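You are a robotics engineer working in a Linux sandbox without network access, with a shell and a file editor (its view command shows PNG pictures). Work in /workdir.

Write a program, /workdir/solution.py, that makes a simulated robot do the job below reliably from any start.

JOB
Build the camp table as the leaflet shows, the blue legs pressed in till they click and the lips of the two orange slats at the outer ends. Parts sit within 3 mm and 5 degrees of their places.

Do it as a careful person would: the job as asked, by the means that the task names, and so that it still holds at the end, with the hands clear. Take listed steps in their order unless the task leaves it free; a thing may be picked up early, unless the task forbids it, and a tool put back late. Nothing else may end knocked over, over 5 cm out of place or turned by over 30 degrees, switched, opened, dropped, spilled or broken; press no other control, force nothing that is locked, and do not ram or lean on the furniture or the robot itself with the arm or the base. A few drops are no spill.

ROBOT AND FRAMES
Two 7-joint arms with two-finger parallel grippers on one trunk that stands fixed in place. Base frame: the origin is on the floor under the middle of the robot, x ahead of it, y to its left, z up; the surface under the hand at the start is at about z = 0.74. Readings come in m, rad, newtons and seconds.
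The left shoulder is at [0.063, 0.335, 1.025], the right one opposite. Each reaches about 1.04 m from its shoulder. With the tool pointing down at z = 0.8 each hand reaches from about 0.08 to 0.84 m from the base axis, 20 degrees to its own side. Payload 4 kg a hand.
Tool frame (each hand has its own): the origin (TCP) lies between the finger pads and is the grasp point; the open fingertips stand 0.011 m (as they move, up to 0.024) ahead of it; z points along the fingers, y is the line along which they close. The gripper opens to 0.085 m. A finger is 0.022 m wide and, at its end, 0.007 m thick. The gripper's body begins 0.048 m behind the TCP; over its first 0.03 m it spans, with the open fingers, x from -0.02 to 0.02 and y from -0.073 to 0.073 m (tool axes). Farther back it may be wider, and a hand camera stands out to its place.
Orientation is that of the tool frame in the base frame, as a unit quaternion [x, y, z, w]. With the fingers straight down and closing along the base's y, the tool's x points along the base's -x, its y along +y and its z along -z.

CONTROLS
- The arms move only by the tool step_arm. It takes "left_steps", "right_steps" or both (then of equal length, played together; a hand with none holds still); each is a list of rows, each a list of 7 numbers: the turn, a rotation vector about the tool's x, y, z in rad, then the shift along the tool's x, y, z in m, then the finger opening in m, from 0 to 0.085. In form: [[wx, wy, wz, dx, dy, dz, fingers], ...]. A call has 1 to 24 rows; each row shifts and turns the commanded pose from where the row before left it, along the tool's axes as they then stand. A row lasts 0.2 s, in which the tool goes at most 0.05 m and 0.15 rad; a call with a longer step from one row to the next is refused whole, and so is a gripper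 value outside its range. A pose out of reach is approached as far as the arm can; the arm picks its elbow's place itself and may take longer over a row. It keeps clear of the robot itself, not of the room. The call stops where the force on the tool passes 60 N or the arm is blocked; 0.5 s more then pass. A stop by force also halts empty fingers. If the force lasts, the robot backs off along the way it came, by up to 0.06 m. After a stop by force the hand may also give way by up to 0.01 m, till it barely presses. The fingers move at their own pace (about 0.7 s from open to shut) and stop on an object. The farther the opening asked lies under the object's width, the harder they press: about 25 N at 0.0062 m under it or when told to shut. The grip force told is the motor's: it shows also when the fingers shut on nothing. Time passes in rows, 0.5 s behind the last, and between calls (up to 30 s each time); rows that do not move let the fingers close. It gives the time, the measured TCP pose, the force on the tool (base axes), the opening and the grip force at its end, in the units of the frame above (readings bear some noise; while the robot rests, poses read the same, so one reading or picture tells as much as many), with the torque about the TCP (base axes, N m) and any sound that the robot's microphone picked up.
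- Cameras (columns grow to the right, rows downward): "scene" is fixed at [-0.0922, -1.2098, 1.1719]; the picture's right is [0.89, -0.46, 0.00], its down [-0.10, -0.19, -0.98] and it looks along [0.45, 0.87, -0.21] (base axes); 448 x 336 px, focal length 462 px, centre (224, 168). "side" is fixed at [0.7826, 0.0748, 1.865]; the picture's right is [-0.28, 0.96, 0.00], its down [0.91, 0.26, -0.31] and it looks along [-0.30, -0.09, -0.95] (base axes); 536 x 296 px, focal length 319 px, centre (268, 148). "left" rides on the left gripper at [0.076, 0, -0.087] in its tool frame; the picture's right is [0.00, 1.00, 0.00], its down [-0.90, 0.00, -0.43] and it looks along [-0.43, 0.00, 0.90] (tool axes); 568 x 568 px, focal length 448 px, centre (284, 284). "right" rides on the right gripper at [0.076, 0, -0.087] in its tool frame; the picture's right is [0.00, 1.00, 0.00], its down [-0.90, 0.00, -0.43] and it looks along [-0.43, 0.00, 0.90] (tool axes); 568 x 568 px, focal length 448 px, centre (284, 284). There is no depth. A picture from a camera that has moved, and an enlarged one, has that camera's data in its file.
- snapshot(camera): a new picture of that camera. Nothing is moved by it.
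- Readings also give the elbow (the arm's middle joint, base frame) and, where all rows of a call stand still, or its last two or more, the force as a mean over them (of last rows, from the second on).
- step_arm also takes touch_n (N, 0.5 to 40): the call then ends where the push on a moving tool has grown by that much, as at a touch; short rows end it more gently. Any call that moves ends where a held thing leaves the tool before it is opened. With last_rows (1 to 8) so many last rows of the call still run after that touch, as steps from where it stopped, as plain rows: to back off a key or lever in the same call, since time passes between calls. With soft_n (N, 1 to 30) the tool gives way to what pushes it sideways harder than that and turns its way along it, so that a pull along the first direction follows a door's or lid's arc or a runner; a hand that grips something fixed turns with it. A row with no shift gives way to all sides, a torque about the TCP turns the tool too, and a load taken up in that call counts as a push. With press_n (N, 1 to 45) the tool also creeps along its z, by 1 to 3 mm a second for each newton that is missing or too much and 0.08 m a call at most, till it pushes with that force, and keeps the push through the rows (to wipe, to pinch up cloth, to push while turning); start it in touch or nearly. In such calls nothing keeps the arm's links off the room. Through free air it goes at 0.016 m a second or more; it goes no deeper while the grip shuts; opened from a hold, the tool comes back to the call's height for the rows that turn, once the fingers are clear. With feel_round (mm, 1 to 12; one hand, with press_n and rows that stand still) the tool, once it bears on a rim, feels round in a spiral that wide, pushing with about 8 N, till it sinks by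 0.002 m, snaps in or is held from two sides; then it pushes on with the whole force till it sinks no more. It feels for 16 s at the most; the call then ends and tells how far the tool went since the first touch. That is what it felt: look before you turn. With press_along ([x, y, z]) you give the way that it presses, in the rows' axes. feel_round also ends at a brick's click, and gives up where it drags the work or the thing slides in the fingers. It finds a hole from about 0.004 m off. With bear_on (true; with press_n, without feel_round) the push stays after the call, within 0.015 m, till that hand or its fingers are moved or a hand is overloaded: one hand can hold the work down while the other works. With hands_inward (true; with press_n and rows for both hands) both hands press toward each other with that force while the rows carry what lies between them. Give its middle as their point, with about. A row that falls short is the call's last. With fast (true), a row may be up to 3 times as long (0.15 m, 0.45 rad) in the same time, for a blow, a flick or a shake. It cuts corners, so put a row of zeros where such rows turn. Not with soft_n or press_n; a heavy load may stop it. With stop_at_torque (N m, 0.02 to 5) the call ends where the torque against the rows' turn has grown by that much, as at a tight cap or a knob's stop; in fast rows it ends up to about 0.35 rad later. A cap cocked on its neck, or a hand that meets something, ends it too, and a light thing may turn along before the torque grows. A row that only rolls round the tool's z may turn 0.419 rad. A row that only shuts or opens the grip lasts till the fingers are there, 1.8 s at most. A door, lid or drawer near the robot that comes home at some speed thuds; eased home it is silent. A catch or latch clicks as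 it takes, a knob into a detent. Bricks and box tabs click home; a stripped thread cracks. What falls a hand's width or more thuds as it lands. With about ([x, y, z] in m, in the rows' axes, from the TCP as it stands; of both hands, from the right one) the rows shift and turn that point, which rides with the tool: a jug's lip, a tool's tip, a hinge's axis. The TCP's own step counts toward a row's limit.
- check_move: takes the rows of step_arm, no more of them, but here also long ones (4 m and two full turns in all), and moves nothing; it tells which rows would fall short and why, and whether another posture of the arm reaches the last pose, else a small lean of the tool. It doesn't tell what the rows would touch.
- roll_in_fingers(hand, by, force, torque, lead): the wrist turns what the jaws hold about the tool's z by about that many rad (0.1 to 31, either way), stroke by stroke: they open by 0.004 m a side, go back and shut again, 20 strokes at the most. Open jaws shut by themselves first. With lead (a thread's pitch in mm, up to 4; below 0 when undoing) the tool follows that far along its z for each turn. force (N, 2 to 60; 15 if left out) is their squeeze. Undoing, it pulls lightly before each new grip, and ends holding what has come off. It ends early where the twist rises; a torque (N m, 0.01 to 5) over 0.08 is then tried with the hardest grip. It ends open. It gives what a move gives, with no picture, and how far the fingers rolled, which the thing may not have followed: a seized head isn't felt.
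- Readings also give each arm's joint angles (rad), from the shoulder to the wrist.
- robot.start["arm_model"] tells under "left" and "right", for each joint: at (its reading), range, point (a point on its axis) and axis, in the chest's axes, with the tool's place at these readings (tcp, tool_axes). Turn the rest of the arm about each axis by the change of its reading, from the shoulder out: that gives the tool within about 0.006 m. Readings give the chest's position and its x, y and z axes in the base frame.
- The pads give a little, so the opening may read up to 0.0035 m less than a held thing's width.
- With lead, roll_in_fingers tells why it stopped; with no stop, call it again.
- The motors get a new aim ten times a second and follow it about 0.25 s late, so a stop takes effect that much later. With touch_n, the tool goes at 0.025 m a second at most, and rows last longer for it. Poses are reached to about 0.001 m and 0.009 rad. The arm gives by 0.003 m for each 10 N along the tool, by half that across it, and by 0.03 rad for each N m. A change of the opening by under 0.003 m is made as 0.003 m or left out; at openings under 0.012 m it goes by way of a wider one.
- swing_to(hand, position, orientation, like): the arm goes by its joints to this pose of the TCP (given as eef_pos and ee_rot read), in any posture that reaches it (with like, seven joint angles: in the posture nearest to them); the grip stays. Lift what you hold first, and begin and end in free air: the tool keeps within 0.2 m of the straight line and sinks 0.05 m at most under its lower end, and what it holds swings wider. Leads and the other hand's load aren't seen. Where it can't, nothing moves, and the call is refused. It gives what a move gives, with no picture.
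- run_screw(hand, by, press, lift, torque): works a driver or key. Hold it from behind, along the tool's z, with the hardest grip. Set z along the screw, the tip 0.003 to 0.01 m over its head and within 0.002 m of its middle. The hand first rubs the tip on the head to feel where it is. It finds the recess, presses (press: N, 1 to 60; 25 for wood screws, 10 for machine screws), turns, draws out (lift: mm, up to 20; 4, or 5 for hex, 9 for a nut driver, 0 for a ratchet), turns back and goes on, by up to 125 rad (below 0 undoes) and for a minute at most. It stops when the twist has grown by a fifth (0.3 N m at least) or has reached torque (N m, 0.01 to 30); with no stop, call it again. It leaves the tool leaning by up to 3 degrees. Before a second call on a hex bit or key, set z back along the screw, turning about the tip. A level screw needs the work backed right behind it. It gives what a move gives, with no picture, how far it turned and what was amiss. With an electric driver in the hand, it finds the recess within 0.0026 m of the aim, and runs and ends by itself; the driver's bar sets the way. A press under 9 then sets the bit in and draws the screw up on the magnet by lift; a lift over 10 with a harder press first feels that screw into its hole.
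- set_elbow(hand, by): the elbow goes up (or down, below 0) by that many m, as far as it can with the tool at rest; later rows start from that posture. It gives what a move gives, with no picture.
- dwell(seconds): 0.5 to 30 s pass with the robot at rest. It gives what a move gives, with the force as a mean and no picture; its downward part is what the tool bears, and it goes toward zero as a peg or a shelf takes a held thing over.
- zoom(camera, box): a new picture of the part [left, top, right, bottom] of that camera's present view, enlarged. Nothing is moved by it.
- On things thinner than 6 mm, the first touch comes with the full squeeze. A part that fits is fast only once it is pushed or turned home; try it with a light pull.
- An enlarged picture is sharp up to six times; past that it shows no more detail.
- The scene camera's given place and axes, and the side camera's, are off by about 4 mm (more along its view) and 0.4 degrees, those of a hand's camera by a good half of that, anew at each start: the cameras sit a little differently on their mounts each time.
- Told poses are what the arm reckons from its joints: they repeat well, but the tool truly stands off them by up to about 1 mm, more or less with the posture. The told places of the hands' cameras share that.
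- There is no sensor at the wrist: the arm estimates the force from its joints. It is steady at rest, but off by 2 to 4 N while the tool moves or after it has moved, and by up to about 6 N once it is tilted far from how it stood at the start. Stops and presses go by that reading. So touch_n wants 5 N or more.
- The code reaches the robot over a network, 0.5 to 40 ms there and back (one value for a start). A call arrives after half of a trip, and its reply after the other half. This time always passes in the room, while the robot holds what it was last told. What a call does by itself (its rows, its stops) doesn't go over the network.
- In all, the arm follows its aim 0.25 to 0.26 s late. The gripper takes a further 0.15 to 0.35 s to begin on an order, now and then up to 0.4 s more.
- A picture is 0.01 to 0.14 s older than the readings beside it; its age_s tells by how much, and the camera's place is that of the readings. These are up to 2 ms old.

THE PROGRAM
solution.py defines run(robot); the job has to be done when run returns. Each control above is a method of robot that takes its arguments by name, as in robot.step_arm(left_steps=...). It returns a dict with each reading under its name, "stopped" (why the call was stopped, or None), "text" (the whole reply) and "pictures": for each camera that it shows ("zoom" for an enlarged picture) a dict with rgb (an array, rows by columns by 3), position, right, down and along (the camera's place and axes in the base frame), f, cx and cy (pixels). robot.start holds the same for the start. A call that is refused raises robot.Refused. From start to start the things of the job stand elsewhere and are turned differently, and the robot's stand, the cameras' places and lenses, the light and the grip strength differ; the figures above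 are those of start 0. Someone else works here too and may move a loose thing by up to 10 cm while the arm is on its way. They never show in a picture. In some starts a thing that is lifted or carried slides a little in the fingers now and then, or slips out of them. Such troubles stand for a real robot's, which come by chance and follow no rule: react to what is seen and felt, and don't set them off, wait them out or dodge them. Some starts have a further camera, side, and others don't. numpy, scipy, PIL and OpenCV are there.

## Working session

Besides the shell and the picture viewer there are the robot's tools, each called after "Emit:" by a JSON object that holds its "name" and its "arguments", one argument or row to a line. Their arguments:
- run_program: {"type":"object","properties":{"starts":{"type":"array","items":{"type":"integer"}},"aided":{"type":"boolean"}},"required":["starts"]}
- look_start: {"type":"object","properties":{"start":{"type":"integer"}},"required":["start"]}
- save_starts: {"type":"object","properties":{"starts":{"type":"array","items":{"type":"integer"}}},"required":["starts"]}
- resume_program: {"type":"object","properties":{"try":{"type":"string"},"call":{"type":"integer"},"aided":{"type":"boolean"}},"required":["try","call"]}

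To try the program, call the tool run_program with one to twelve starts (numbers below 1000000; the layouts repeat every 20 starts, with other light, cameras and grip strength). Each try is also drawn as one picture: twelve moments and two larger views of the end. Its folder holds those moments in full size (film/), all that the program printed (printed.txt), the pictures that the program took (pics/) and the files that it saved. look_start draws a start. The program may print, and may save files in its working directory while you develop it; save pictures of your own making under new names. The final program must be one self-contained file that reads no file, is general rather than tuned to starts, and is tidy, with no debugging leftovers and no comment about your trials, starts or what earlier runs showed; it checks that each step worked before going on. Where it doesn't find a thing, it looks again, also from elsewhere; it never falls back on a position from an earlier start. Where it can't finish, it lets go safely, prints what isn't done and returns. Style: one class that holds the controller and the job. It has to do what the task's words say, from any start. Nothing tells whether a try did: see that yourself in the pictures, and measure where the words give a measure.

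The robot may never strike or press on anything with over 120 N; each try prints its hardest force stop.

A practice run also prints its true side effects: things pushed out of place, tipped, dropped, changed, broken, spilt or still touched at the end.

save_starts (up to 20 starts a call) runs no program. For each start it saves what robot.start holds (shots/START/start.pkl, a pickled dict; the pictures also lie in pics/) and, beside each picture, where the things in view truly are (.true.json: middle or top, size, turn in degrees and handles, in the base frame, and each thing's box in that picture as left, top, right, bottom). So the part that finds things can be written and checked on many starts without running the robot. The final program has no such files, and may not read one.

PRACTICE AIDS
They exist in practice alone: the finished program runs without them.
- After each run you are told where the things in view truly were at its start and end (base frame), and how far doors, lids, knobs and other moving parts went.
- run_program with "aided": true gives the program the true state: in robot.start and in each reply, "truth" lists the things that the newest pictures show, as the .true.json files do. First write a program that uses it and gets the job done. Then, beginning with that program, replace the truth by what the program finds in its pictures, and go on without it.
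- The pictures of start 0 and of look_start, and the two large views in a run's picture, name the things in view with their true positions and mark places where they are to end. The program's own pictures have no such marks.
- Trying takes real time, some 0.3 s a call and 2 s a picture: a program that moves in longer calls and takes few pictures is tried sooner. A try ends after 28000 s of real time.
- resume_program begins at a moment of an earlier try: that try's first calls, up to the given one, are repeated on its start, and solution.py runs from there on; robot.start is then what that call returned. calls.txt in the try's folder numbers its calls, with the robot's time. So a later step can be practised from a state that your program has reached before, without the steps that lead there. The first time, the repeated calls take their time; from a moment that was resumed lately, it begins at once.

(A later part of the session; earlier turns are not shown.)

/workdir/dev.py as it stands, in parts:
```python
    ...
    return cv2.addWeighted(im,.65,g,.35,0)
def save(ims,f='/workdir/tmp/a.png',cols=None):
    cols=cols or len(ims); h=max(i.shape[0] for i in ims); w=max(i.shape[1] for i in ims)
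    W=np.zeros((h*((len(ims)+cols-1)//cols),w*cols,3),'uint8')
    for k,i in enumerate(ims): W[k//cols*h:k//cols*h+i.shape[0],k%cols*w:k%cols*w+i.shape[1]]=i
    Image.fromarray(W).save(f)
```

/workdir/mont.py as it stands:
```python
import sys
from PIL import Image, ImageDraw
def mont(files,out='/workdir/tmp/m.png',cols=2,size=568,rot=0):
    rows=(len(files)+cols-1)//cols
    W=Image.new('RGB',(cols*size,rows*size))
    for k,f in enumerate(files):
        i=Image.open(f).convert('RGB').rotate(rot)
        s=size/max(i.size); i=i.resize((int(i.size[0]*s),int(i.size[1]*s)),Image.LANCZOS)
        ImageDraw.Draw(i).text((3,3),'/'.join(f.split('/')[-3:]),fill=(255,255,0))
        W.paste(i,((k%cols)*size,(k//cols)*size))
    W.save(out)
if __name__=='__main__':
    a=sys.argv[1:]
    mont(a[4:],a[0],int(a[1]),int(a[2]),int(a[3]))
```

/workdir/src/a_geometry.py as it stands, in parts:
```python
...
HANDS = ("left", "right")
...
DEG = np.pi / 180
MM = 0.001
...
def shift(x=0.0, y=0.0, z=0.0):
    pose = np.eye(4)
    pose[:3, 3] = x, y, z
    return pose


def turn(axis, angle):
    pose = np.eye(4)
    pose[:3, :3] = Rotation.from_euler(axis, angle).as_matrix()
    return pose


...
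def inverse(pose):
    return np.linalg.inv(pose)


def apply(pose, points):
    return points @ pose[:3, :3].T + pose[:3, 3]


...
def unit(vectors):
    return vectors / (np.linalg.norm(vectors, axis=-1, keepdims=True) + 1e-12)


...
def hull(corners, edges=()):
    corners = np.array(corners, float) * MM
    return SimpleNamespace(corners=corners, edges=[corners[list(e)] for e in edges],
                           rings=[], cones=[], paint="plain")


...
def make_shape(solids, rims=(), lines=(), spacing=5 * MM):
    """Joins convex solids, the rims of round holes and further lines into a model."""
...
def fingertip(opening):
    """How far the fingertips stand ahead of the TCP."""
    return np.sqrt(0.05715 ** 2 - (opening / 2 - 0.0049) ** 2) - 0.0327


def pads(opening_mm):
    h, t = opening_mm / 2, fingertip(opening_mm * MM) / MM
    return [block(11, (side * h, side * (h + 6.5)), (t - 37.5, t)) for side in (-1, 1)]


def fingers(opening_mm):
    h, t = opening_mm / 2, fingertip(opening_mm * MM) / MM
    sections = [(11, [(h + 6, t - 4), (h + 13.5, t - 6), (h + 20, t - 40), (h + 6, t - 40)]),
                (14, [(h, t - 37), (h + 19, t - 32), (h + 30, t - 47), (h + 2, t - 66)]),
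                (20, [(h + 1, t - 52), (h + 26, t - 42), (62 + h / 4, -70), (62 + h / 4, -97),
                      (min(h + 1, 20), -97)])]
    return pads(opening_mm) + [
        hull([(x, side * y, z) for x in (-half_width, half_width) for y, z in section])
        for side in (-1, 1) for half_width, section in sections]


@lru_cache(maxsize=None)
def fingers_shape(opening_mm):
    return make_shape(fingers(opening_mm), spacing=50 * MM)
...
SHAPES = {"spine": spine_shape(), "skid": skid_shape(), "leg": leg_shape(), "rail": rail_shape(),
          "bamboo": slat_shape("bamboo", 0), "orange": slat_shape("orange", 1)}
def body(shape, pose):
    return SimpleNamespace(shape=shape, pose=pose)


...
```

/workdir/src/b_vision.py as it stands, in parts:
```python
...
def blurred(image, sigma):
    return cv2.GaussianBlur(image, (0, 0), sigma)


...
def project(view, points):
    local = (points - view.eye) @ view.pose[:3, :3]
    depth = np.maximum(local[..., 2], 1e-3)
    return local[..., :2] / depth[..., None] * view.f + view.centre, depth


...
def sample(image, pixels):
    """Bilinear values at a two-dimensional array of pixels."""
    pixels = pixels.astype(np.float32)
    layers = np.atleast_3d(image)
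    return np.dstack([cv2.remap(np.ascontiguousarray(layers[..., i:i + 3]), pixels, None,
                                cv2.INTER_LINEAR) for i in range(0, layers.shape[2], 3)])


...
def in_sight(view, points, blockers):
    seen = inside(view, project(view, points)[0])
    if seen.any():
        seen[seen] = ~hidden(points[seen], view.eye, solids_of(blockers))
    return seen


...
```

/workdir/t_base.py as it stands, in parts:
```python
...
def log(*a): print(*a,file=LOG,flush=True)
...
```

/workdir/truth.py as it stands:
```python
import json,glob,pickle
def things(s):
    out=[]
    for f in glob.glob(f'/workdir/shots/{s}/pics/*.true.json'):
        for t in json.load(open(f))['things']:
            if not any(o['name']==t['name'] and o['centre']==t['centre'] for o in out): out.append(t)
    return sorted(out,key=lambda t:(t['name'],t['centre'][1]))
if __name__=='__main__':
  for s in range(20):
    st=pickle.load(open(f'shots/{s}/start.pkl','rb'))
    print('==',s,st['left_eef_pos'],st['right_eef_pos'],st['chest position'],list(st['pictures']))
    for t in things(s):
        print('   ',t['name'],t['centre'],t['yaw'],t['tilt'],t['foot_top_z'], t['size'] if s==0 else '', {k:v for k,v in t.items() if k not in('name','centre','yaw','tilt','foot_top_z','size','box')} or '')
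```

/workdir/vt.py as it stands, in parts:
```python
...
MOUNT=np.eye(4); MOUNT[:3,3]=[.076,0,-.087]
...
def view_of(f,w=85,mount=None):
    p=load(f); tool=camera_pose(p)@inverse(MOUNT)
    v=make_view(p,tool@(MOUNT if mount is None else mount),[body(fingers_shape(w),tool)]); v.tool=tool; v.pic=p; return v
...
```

```bash
cd /workdir; python3 - <<'E'
s=open('src/a_geometry.py').read()
old=s[s.index('def pads(opening_mm)'):s.index('def fingers(opening_mm)')]
s=s.replace(old,'''def pads(opening_mm):
    """The two pads with their rounded ends, and those of their edges that show well."""
    h, t = opening_mm / 2, fingertip(opening_mm * MM) / MM
    w, r, rear, end = 10.9, 4.9, t - 37.5, t - 0.2
    corner = [(w - r + r * np.cos(a), end - r + r * np.sin(a)) for a in (0, 0.6, 1.1, np.pi / 2)]
    section = [(side * x, z) for side in (-1, 1) for x, z in [(w, rear)] + corner]
    solids, lines = [], []
    for side in (-1, 1):
        face, rubber, back = side * h, side * (h + 1.5), side * (h + 6.6)
        solids.append(hull([(x, y, z) for x, z in section for y in (face, back)]))
        lines += [((x, y, rear), (x, y, end - r))
                  for x, y in ((-w, face), (w, face), (w, rubber), (w, back))]
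        lines += [((r - w, face, end), (w - r, face, end)), ((-w, face, rear), (w, face, rear))]
        lines += [((x, face, z), (x, back, z)) for x, z in ((w, rear), corner[1])]
    return solids, lines


''').replace('return pads(opening_mm) + [','return pads(opening_mm)[0] + [')
s=s.replace('''@lru_cache(maxsize=None)
def fingers_shape''','''def pads_shape(opening_mm):
    solids, lines = pads(opening_mm)
    return make_shape(solids, lines=lines)


@lru_cache(maxsize=None)
def fingers_shape''')
open('src/a_geometry.py','w').write(s)
E
cat >> vt.py <<'E'
def survey(d):
    fs=[f for f in sorted(glob.glob(f'/workdir/runs/{d}/pics/*.png')) if f.endswith(('left.png','right.png')) and '/000_' not in f]
    out=[]
    for h in HANDS:
        F=[f for f in fs if f.endswith(h+'.png')]; V=[view_of(f) for f in F]; W=[]
        for v in V:
            u=types.SimpleNamespace(**v.__dict__); u.pose=MOUNT; u.eye=MOUNT[:3,3]; u.cover=[]; W.append(u)
        r=fit([body(pads_shape(85.1),np.eye(4))],W,[1.5,1.5,2.5,.25,.25,.25],MOUNT)
        M=inverse(r.motion)@MOUNT
        out+=[view_of(f,85,M) for f in F]
    return out
RUNS=['005_start%d'%s for s in(20,21,24,27,28,29)]+['010_start%d'%s for s in(42,43,45,50,53,57,58,59)]
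def true_parts(d):
    out=[]
    for t in things(int(d.split('start')[1])%20):
        k=[k for k in SHAPES if k in t['name']][0]
        yaw=t['yaw']+(90 if k in('skid','bamboo','orange') else 0); c=np.array(t['centre'])
        if t['tilt']<45: c[2]-={'rail':.006,'orange':.0045,'leg':.0485}.get(k,0)
        out.append(SimpleNamespace(kind=k,shape=SHAPES[k],pose=shift(*c)@turn('z',yaw*DEG),tilt=t['tilt']))
    return out
E
python3 - <<'E'
from vt import *
import matplotlib; matplotlib.use('Agg'); import matplotlib.pyplot as plt
fig,ax=plt.subplots(2,3,figsize=(18,11)); ax=ax.ravel()
for a,d in zip(ax,RUNS[::2][:6]):
    V=survey(d); P=true_parts(d)
    for v in V:
        L=np.log(blurred(v.rgb,1)+4)
        pts={'mat':[],'wood':[]}
        for p in P:
            if p.tilt>3: continue
            s=p.shape; k=s.skin[:len(s.paint)]; m=(np.abs(k[:,1])<{'bamboo':.014,'orange':.012}.get(p.kind,.005))&((k[:,2]>0)|(p.kind=='leg'))
            if p.kind=='leg': m=(s.paint=='blue')&(k[:,2]>.03)&(k[:,2]<.065); k=k*[.0,.0,1]
            w=apply(p.pose,k[m]); w=w[in_sight(v,w,v.cover)]; pts.setdefault(p.kind,[]).extend(w)
        c=np.mean([p.pose[:3,3] for p in P if p.kind=='orange'],0)
        g=np.random.rand(200,3)*[.04,.8,0]+[c[0]+.11,c[1]-.33,.755]; pts['mat']=g[in_sight(v,g,v.cover+P)]
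        g=np.random.rand(200,3)*[.1,.2,0]+[c[0]+.25,c[1]+.35,.74]; pts['wood']=g[in_sight(v,g,v.cover+P)]
        for k,w in pts.items():
            if len(w)==0: continue
            x=sample(L,project(v,np.array(w))[0][:,None])[:,0]
            a.plot(x[:,0]-x[:,2],x[:,1]-(x[:,0]+x[:,2])/2,'.',ms=2,color=dict(mat='g',wood='y',skid='k',rail='m',spine='c',leg='b',orange='r',bamboo='orange')[k])
    a.set_xlim(-1.3,1.8); a.set_ylim(-.3,.3); a.grid(); a.set_title(d)
plt.tight_layout(); plt.savefig('tmp/a.png',dpi=90)
E
```

```text
Traceback (most recent call last):
  File "<stdin>", line 2, in <module>
ModuleNotFoundError: No module named 'matplotlib'
```

View /workdir/tmp/a.png

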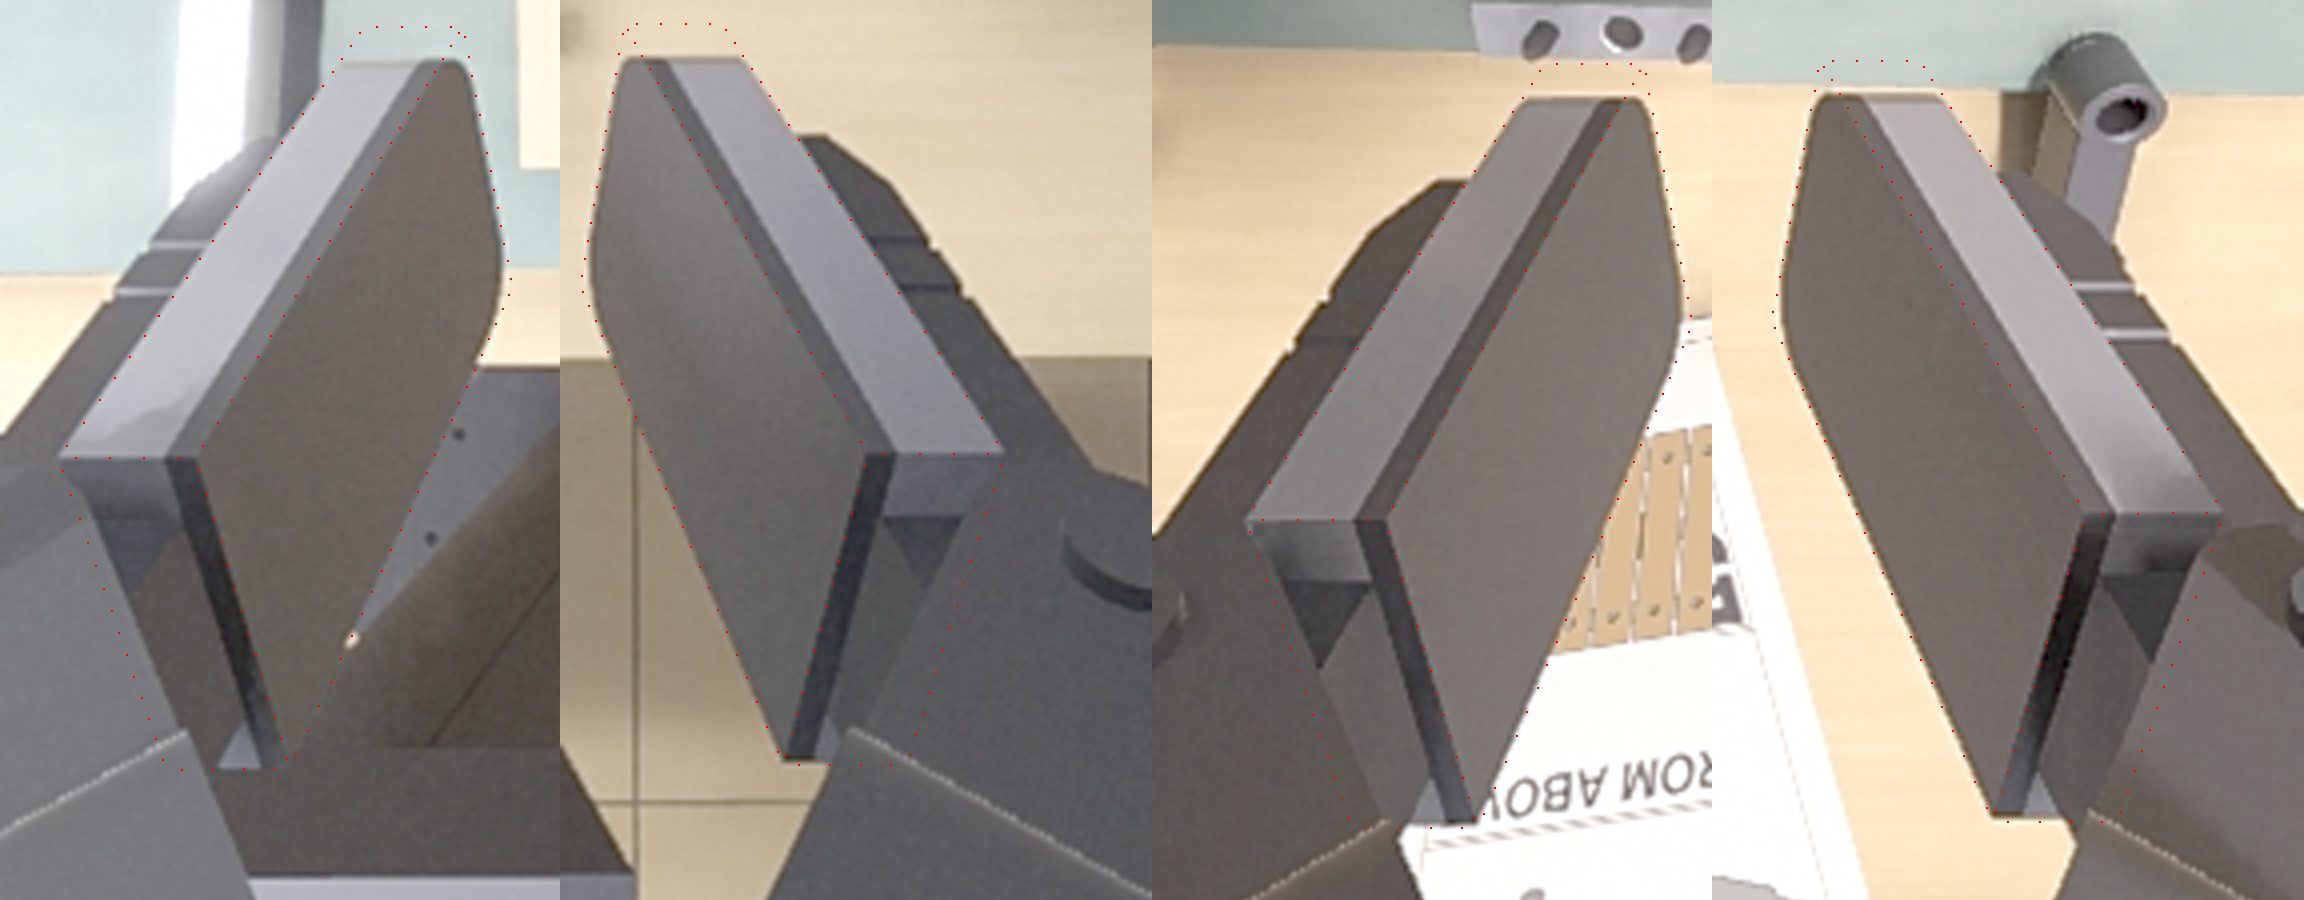

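```bash
cd /workdir; python3 - <<'E'
from vt import *
ims=[]
C=dict(mat=(0,170,0),wood=(200,200,0),skid=(0,0,0),rail=(255,0,255),spine=(0,200,255),leg=(0,0,255),orange=(255,0,0),bamboo=(255,150,0))
for d in RUNS[1:13]:
    V=survey(d); P=true_parts(d); im=np.full((240,500,3),255,'uint8')
    for x in(-1,-.5,0,.5,1,1.5): cv2.line(im,(int(200+160*x),0),(int(200+160*x),240),(200,200,200))
    for y in(-.2,-.1,0,.1,.2): cv2.line(im,(0,int(120-400*y)),(500,int(120-400*y)),(200,200,200))
    for v in V:
        L=np.log(blurred(v.rgb,1)+4)
        pts={'mat':[],'wood':[]}
        for p in P:
            if p.tilt>3: continue
            s=p.shape; k=s.skin[:len(s.paint)]; m=(np.abs(k[:,1])<{'bamboo':.014,'orange':.012}.get(p.kind,.005))&((k[:,2]>0)|(p.kind=='leg'))
            if p.kind=='leg': m=(s.paint=='blue')&(k[:,2]>.03)&(k[:,2]<.06); k=k*[.0,.0,1]
            w=apply(p.pose,k[m]); w=w[in_sight(v,w,v.cover)]; pts.setdefault(p.kind,[]).extend(w)
        c=np.mean([p.pose[:3,3] for p in P if p.kind=='orange'],0)
        g=np.random.rand(200,3)*[.01,.8,0]+[c[0]+.11,c[1]-.33,.755]; pts['mat']=g[in_sight(v,g,v.cover+P)]
        g=np.random.rand(200,3)*[.05,.1,0]+[c[0]+.25,c[1]+.4,.74]; pts['wood']=g[in_sight(v,g,v.cover+P)]
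        for k,w in pts.items():
            if len(w)==0: continue
            x=sample(L,project(v,np.array(w))[0][:,None])[:,0]
            im[np.clip(120-400*(x[:,1]-(x[:,0]+x[:,2])/2),0,239).astype(int),np.clip(200+160*(x[:,0]-x[:,2]),0,499).astype(int)]=C[k]
    cv2.putText(im,d,(2,12),0,.4,(0,0,0)); ims.append(im)
save(ims,cols=3)
E
```

```text
(no output)
```

View /workdir/tmp/a.png

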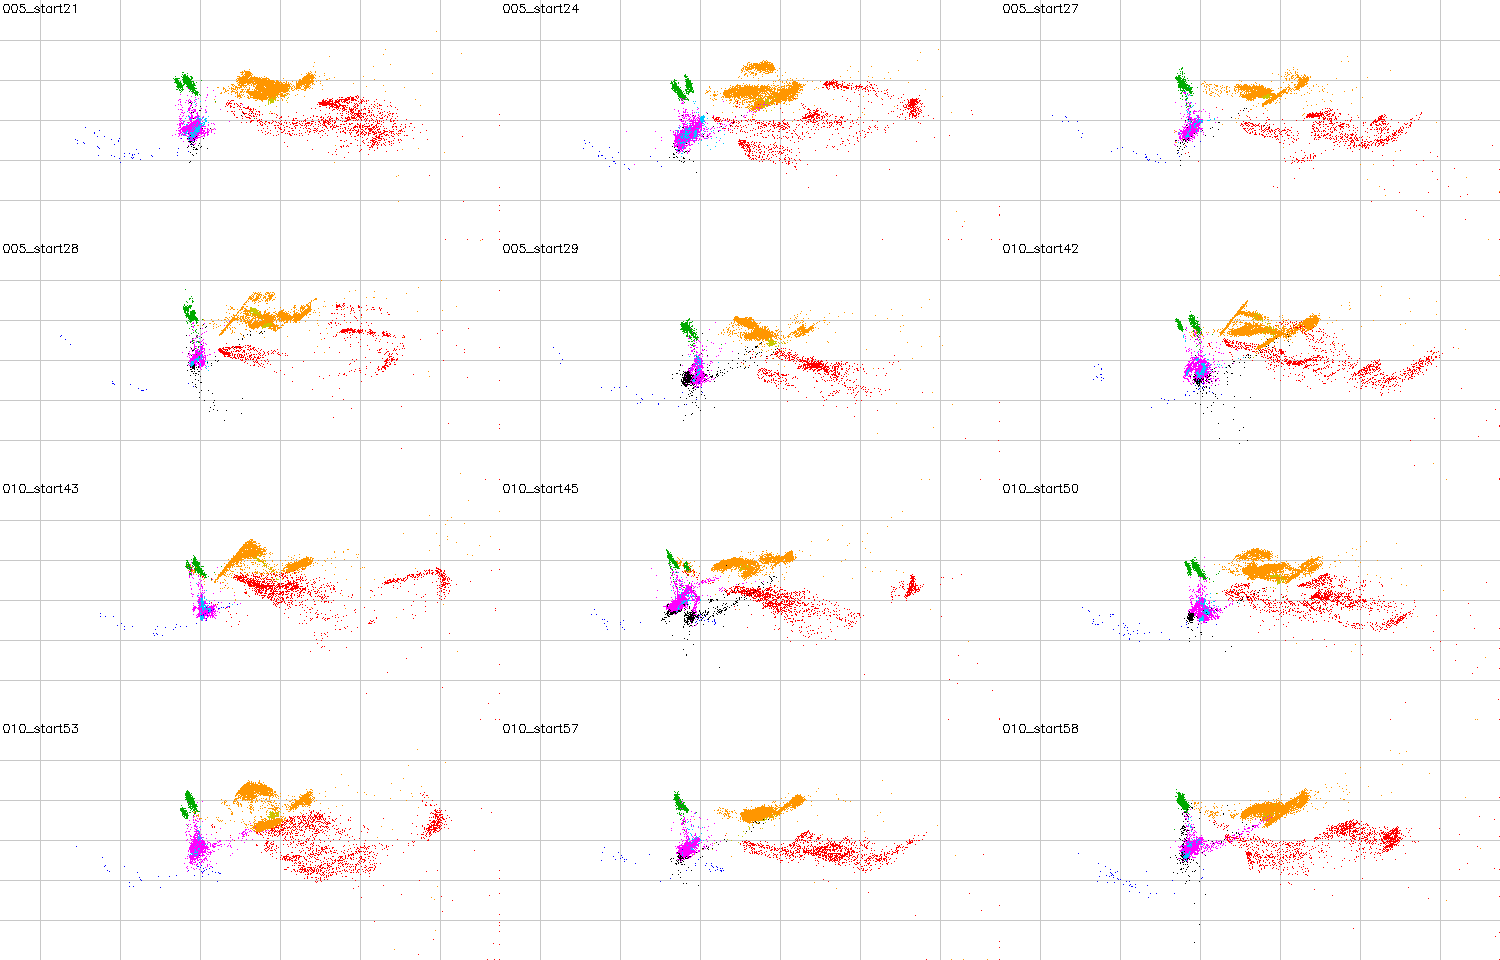

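```bash
cd /workdir; ls runs/010_start43/pics/*.png | tr '\n' ' '; python3 mont.py tmp/m.png 3 568 0 runs/010_start43/pics/{011_left,013_left,006_right}.png runs/010_start59/pics/{011_left,013_left,006_right}.png
```

```text
runs/010_start43/pics/000_left.png runs/010_start43/pics/000_right.png runs/010_start43/pics/000_scene.png runs/010_start43/pics/000_side.png runs/010_start43/pics/006_right.png runs/010_start43/pics/008_right.png runs/010_start43/pics/012_left.png runs/010_start43/pics/014_left.png runs/010_start43/pics/017_left.png runs/010_start43/pics/019_left.png Traceback (most recent call last):
  File "/workdir/mont.py", line 14, in <module>
    mont(a[4:],a[0],int(a[1]),int(a[2]),int(a[3]))
    ~~~~^^^^^^^^^^^^^^^^^^^^^^^^^^^^^^^^^^^^^^^^^^
  File "/workdir/mont.py", line 7, in mont
    i=Image.open(f).convert('RGB').rotate(rot)
      ~~~~~~~~~~^^^
    fp = builtins.open(filename, "rb")
FileNotFoundError: [Errno 2] No such file or directory: 'runs/010_start43/pics/011_left.png'
```

View /workdir/tmp/m.png

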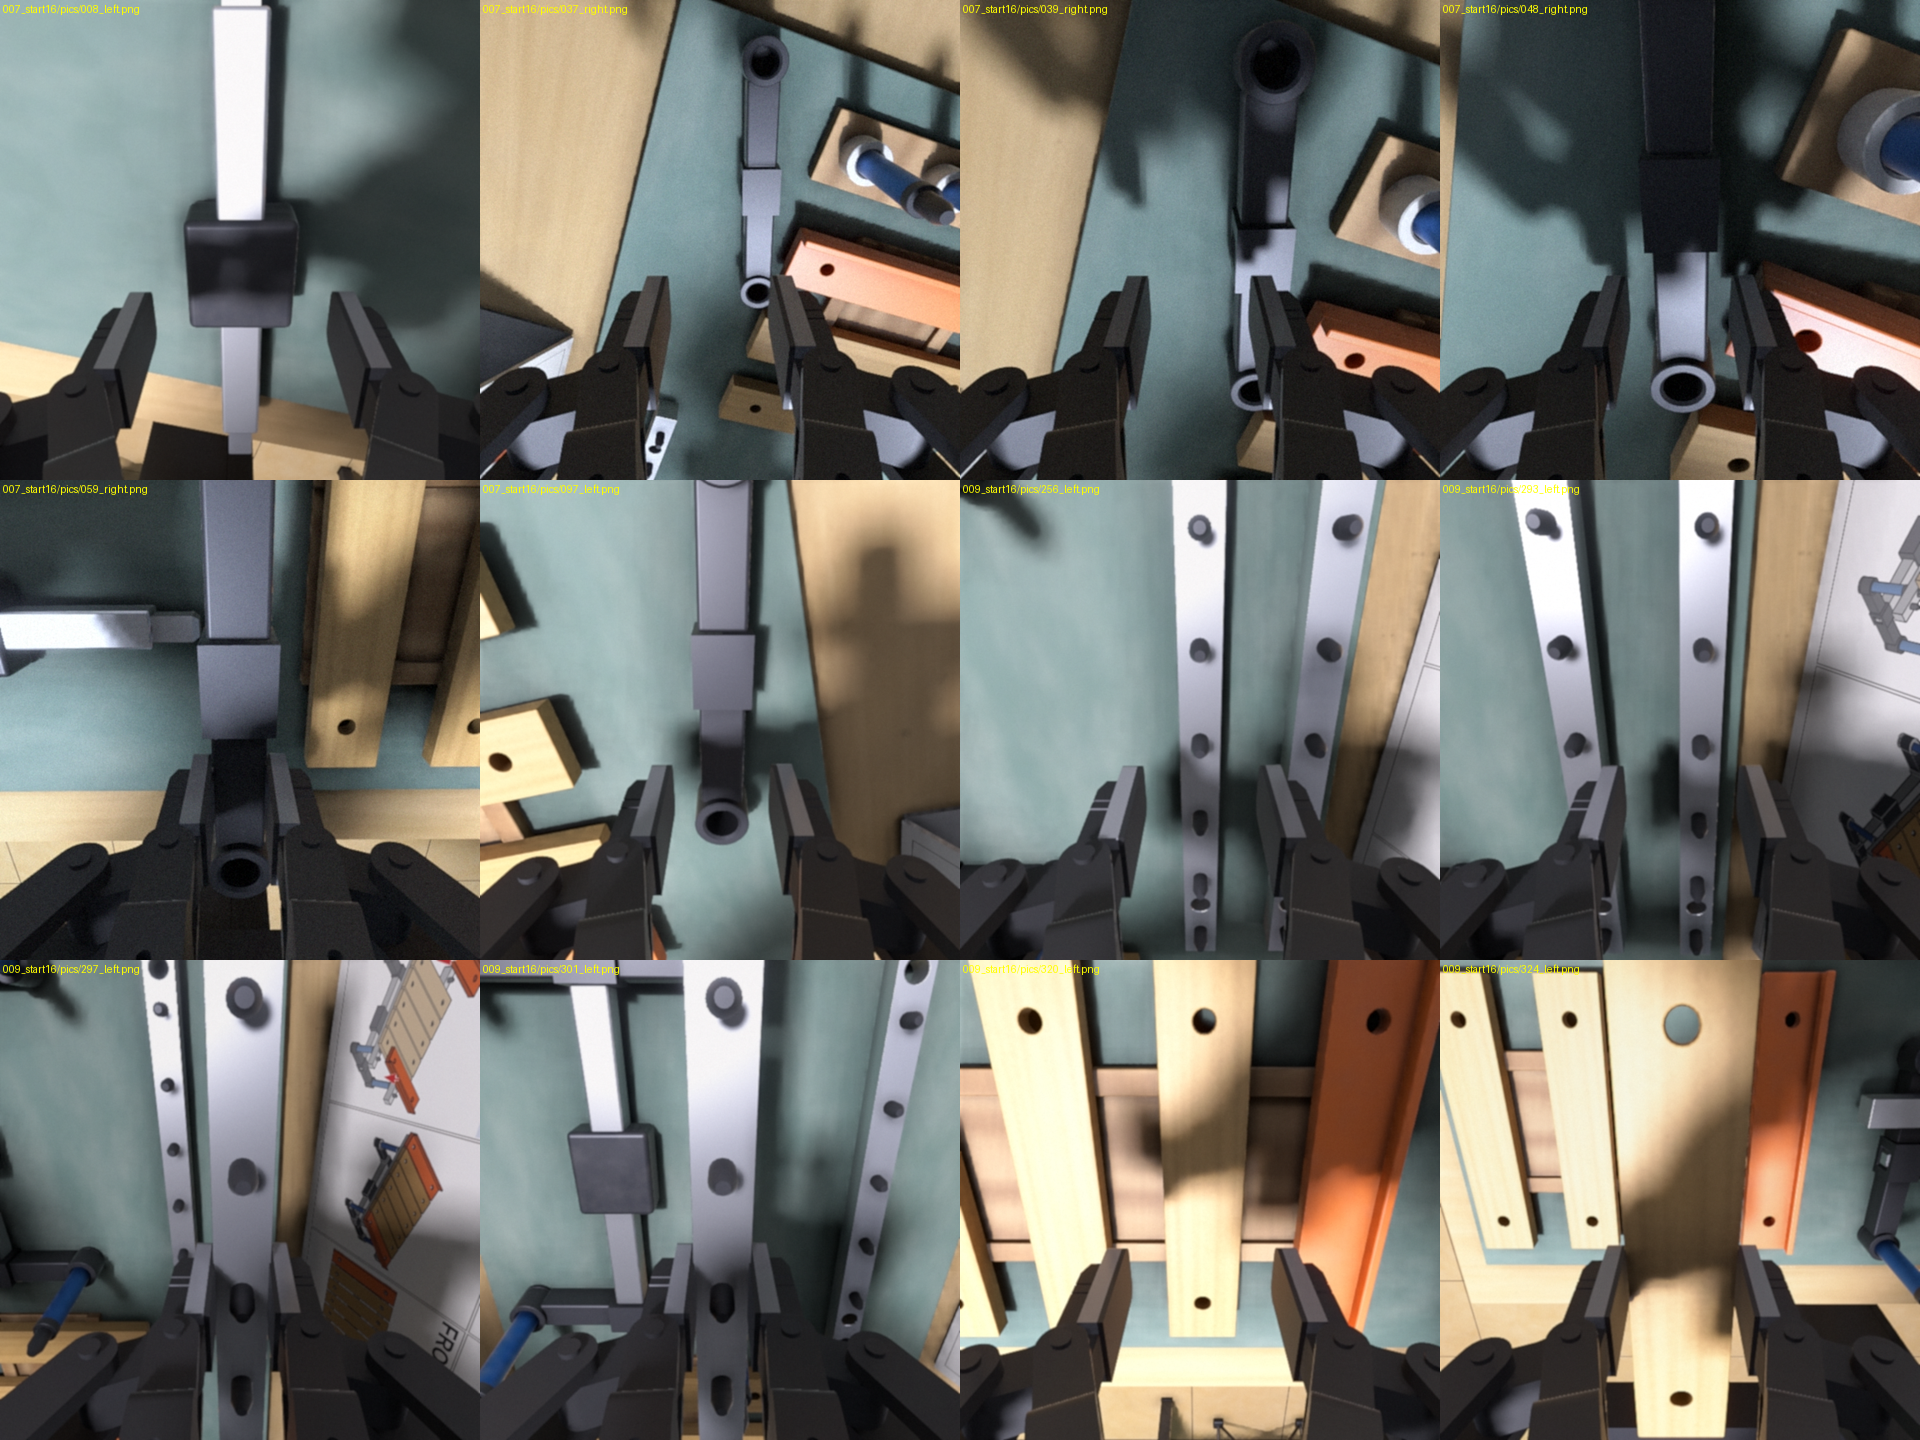

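```bash
cd /workdir; python3 mont.py tmp/m.png 3 568 0 runs/010_start43/pics/{014_left,017_left,008_right}.png runs/010_start59/pics/{014_left,017_left,008_right}.png && echo ok
```

```text
ok
```

View /workdir/tmp/m.png

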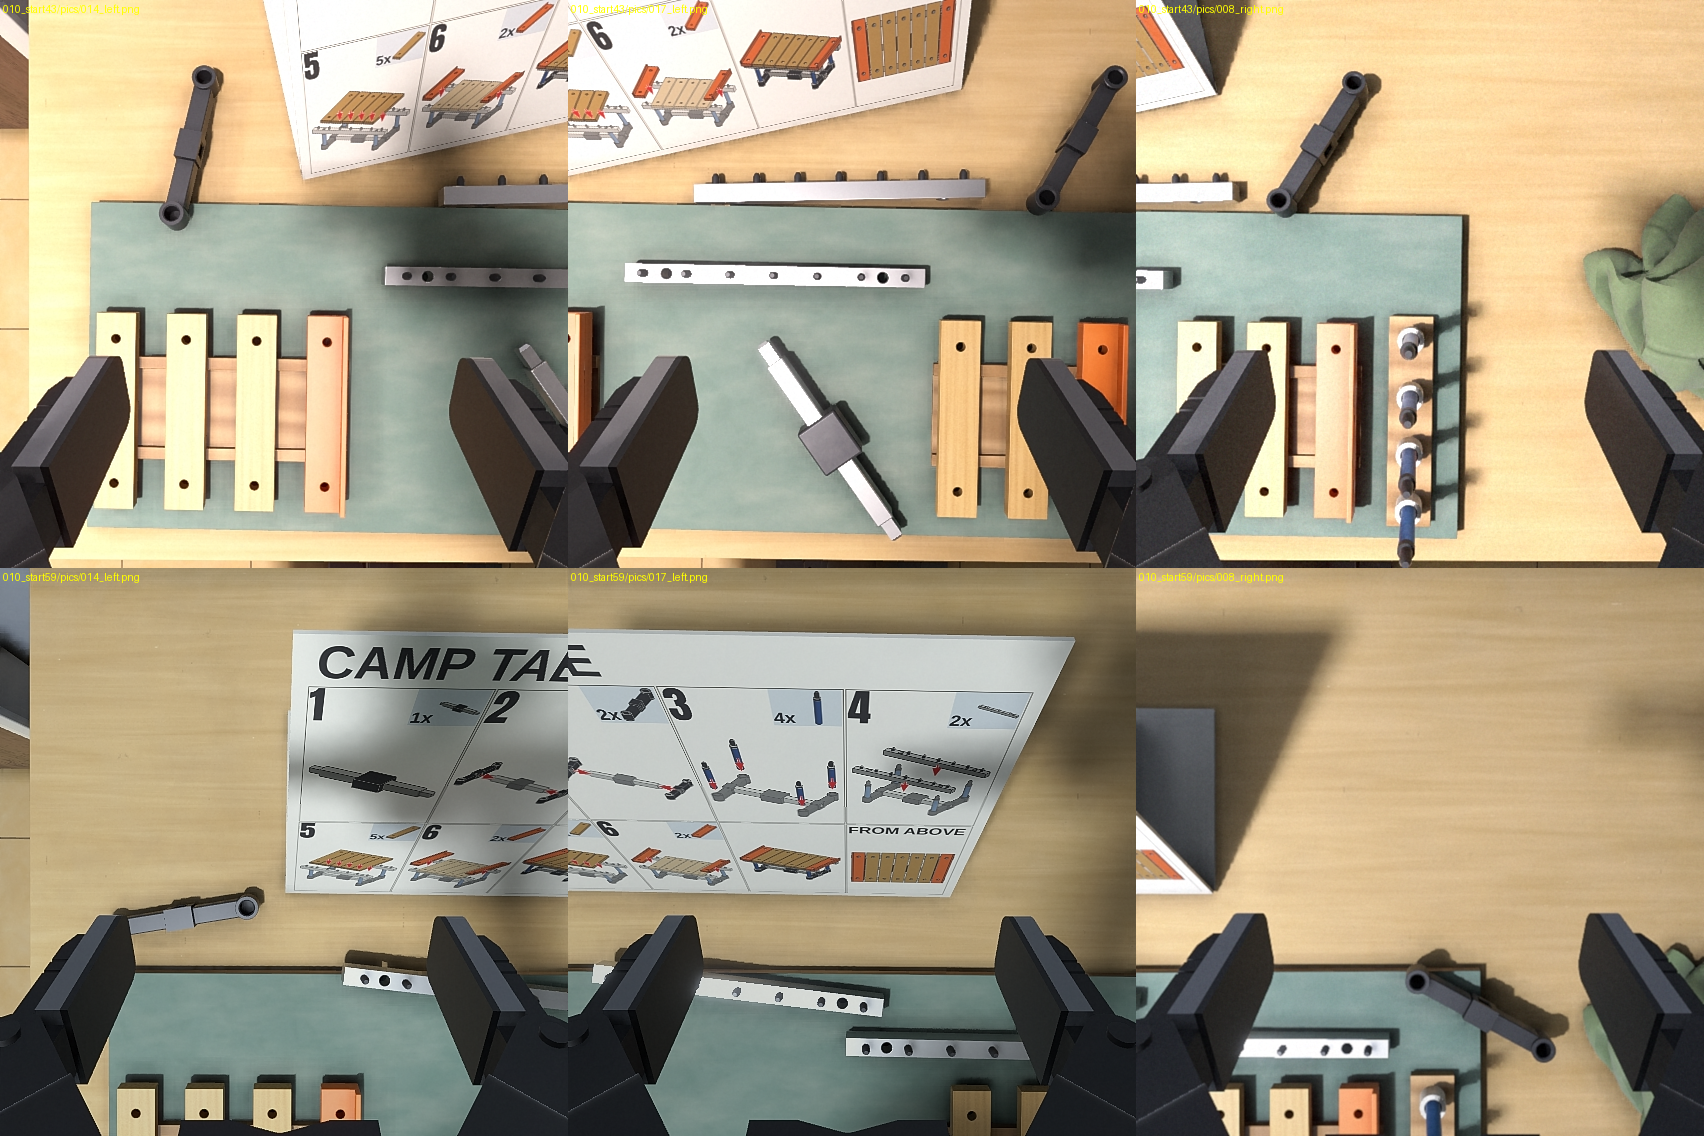

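```bash
cd /workdir; python3 - <<'E'
from vt import *
V=survey('010_start59')
def ray(v,u): return unit(v.pose[:3,:3]@np.r_[(np.array(u)-v.centre)/v.f,1])
def at(v,u,z): d=ray(v,u); return v.eye+d*(z-v.eye[2])/d[2]
L,M,R=V[1],V[2],V[5]
a,b=at(L,(286,324),.745),at(M,(381,329),.745); print(a,b,np.linalg.norm(a-b))
for z in(.96,.97,.98,.99,1.0):
    a,b=at(L,(293,62),z),at(M,(507,70),z); print(z,a,b,np.linalg.norm(a-b))
print(at(R,(78,141),.745),at(R,(78,322),.745))
V=survey('010_start43'); L,M,R=V[1],V[2],V[5]
a,b=at(L,(304,179),.745),at(M,(394,90),.745); print(a,b,np.linalg.norm(a-b))
print('mat',at(L,(93,201),.755),at(L,(89,526),.755),at(R,(327,215),.755),at(R,(321,538),.755))
print('holder',at(R,(254,317),.765),at(R,(298,317),.765),at(R,(252,524),.765),at(R,(294,526),.765))
print('rack',at(M,(365,364),.763),at(M,(364,466),.763),at(R,(225,366),.763),at(R,(222,467),.763))
E
```

```text
[0.643 0.337 0.745] [ 0.639 -0.083  0.745] 0.41935832882950524
0.96 [0.816 0.335 0.96 ] [ 0.812 -0.107  0.96 ] 0.4420065996998518
0.97 [0.811 0.335 0.97 ] [ 0.807 -0.102  0.97 ] 0.4372997904056924
0.98 [0.807 0.335 0.98 ] [ 0.803 -0.097  0.98 ] 0.4325929867486361
0.99 [0.802 0.335 0.99 ] [ 0.798 -0.092  0.99 ] 0.4278861889147099
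1.0 [0.797 0.336 1.   ] [ 0.793 -0.087  1.   ] 0.4231793970982162
[ 0.834 -0.085  0.745] [ 0.645 -0.083  0.745]
[0.795 0.323 0.745] [ 0.886 -0.088  0.745] 0.4206033941707942
mat [0.77  0.537 0.755] [0.44  0.54  0.755] [ 0.756 -0.339  0.755] [ 0.427 -0.335  0.755]
holder [ 0.653 -0.266  0.765] [ 0.653 -0.31   0.765] [ 0.446 -0.265  0.765] [ 0.444 -0.307  0.765]
rack [ 0.607 -0.057  0.763] [ 0.506 -0.057  0.763] [ 0.604 -0.237  0.763] [ 0.502 -0.235  0.763]
```

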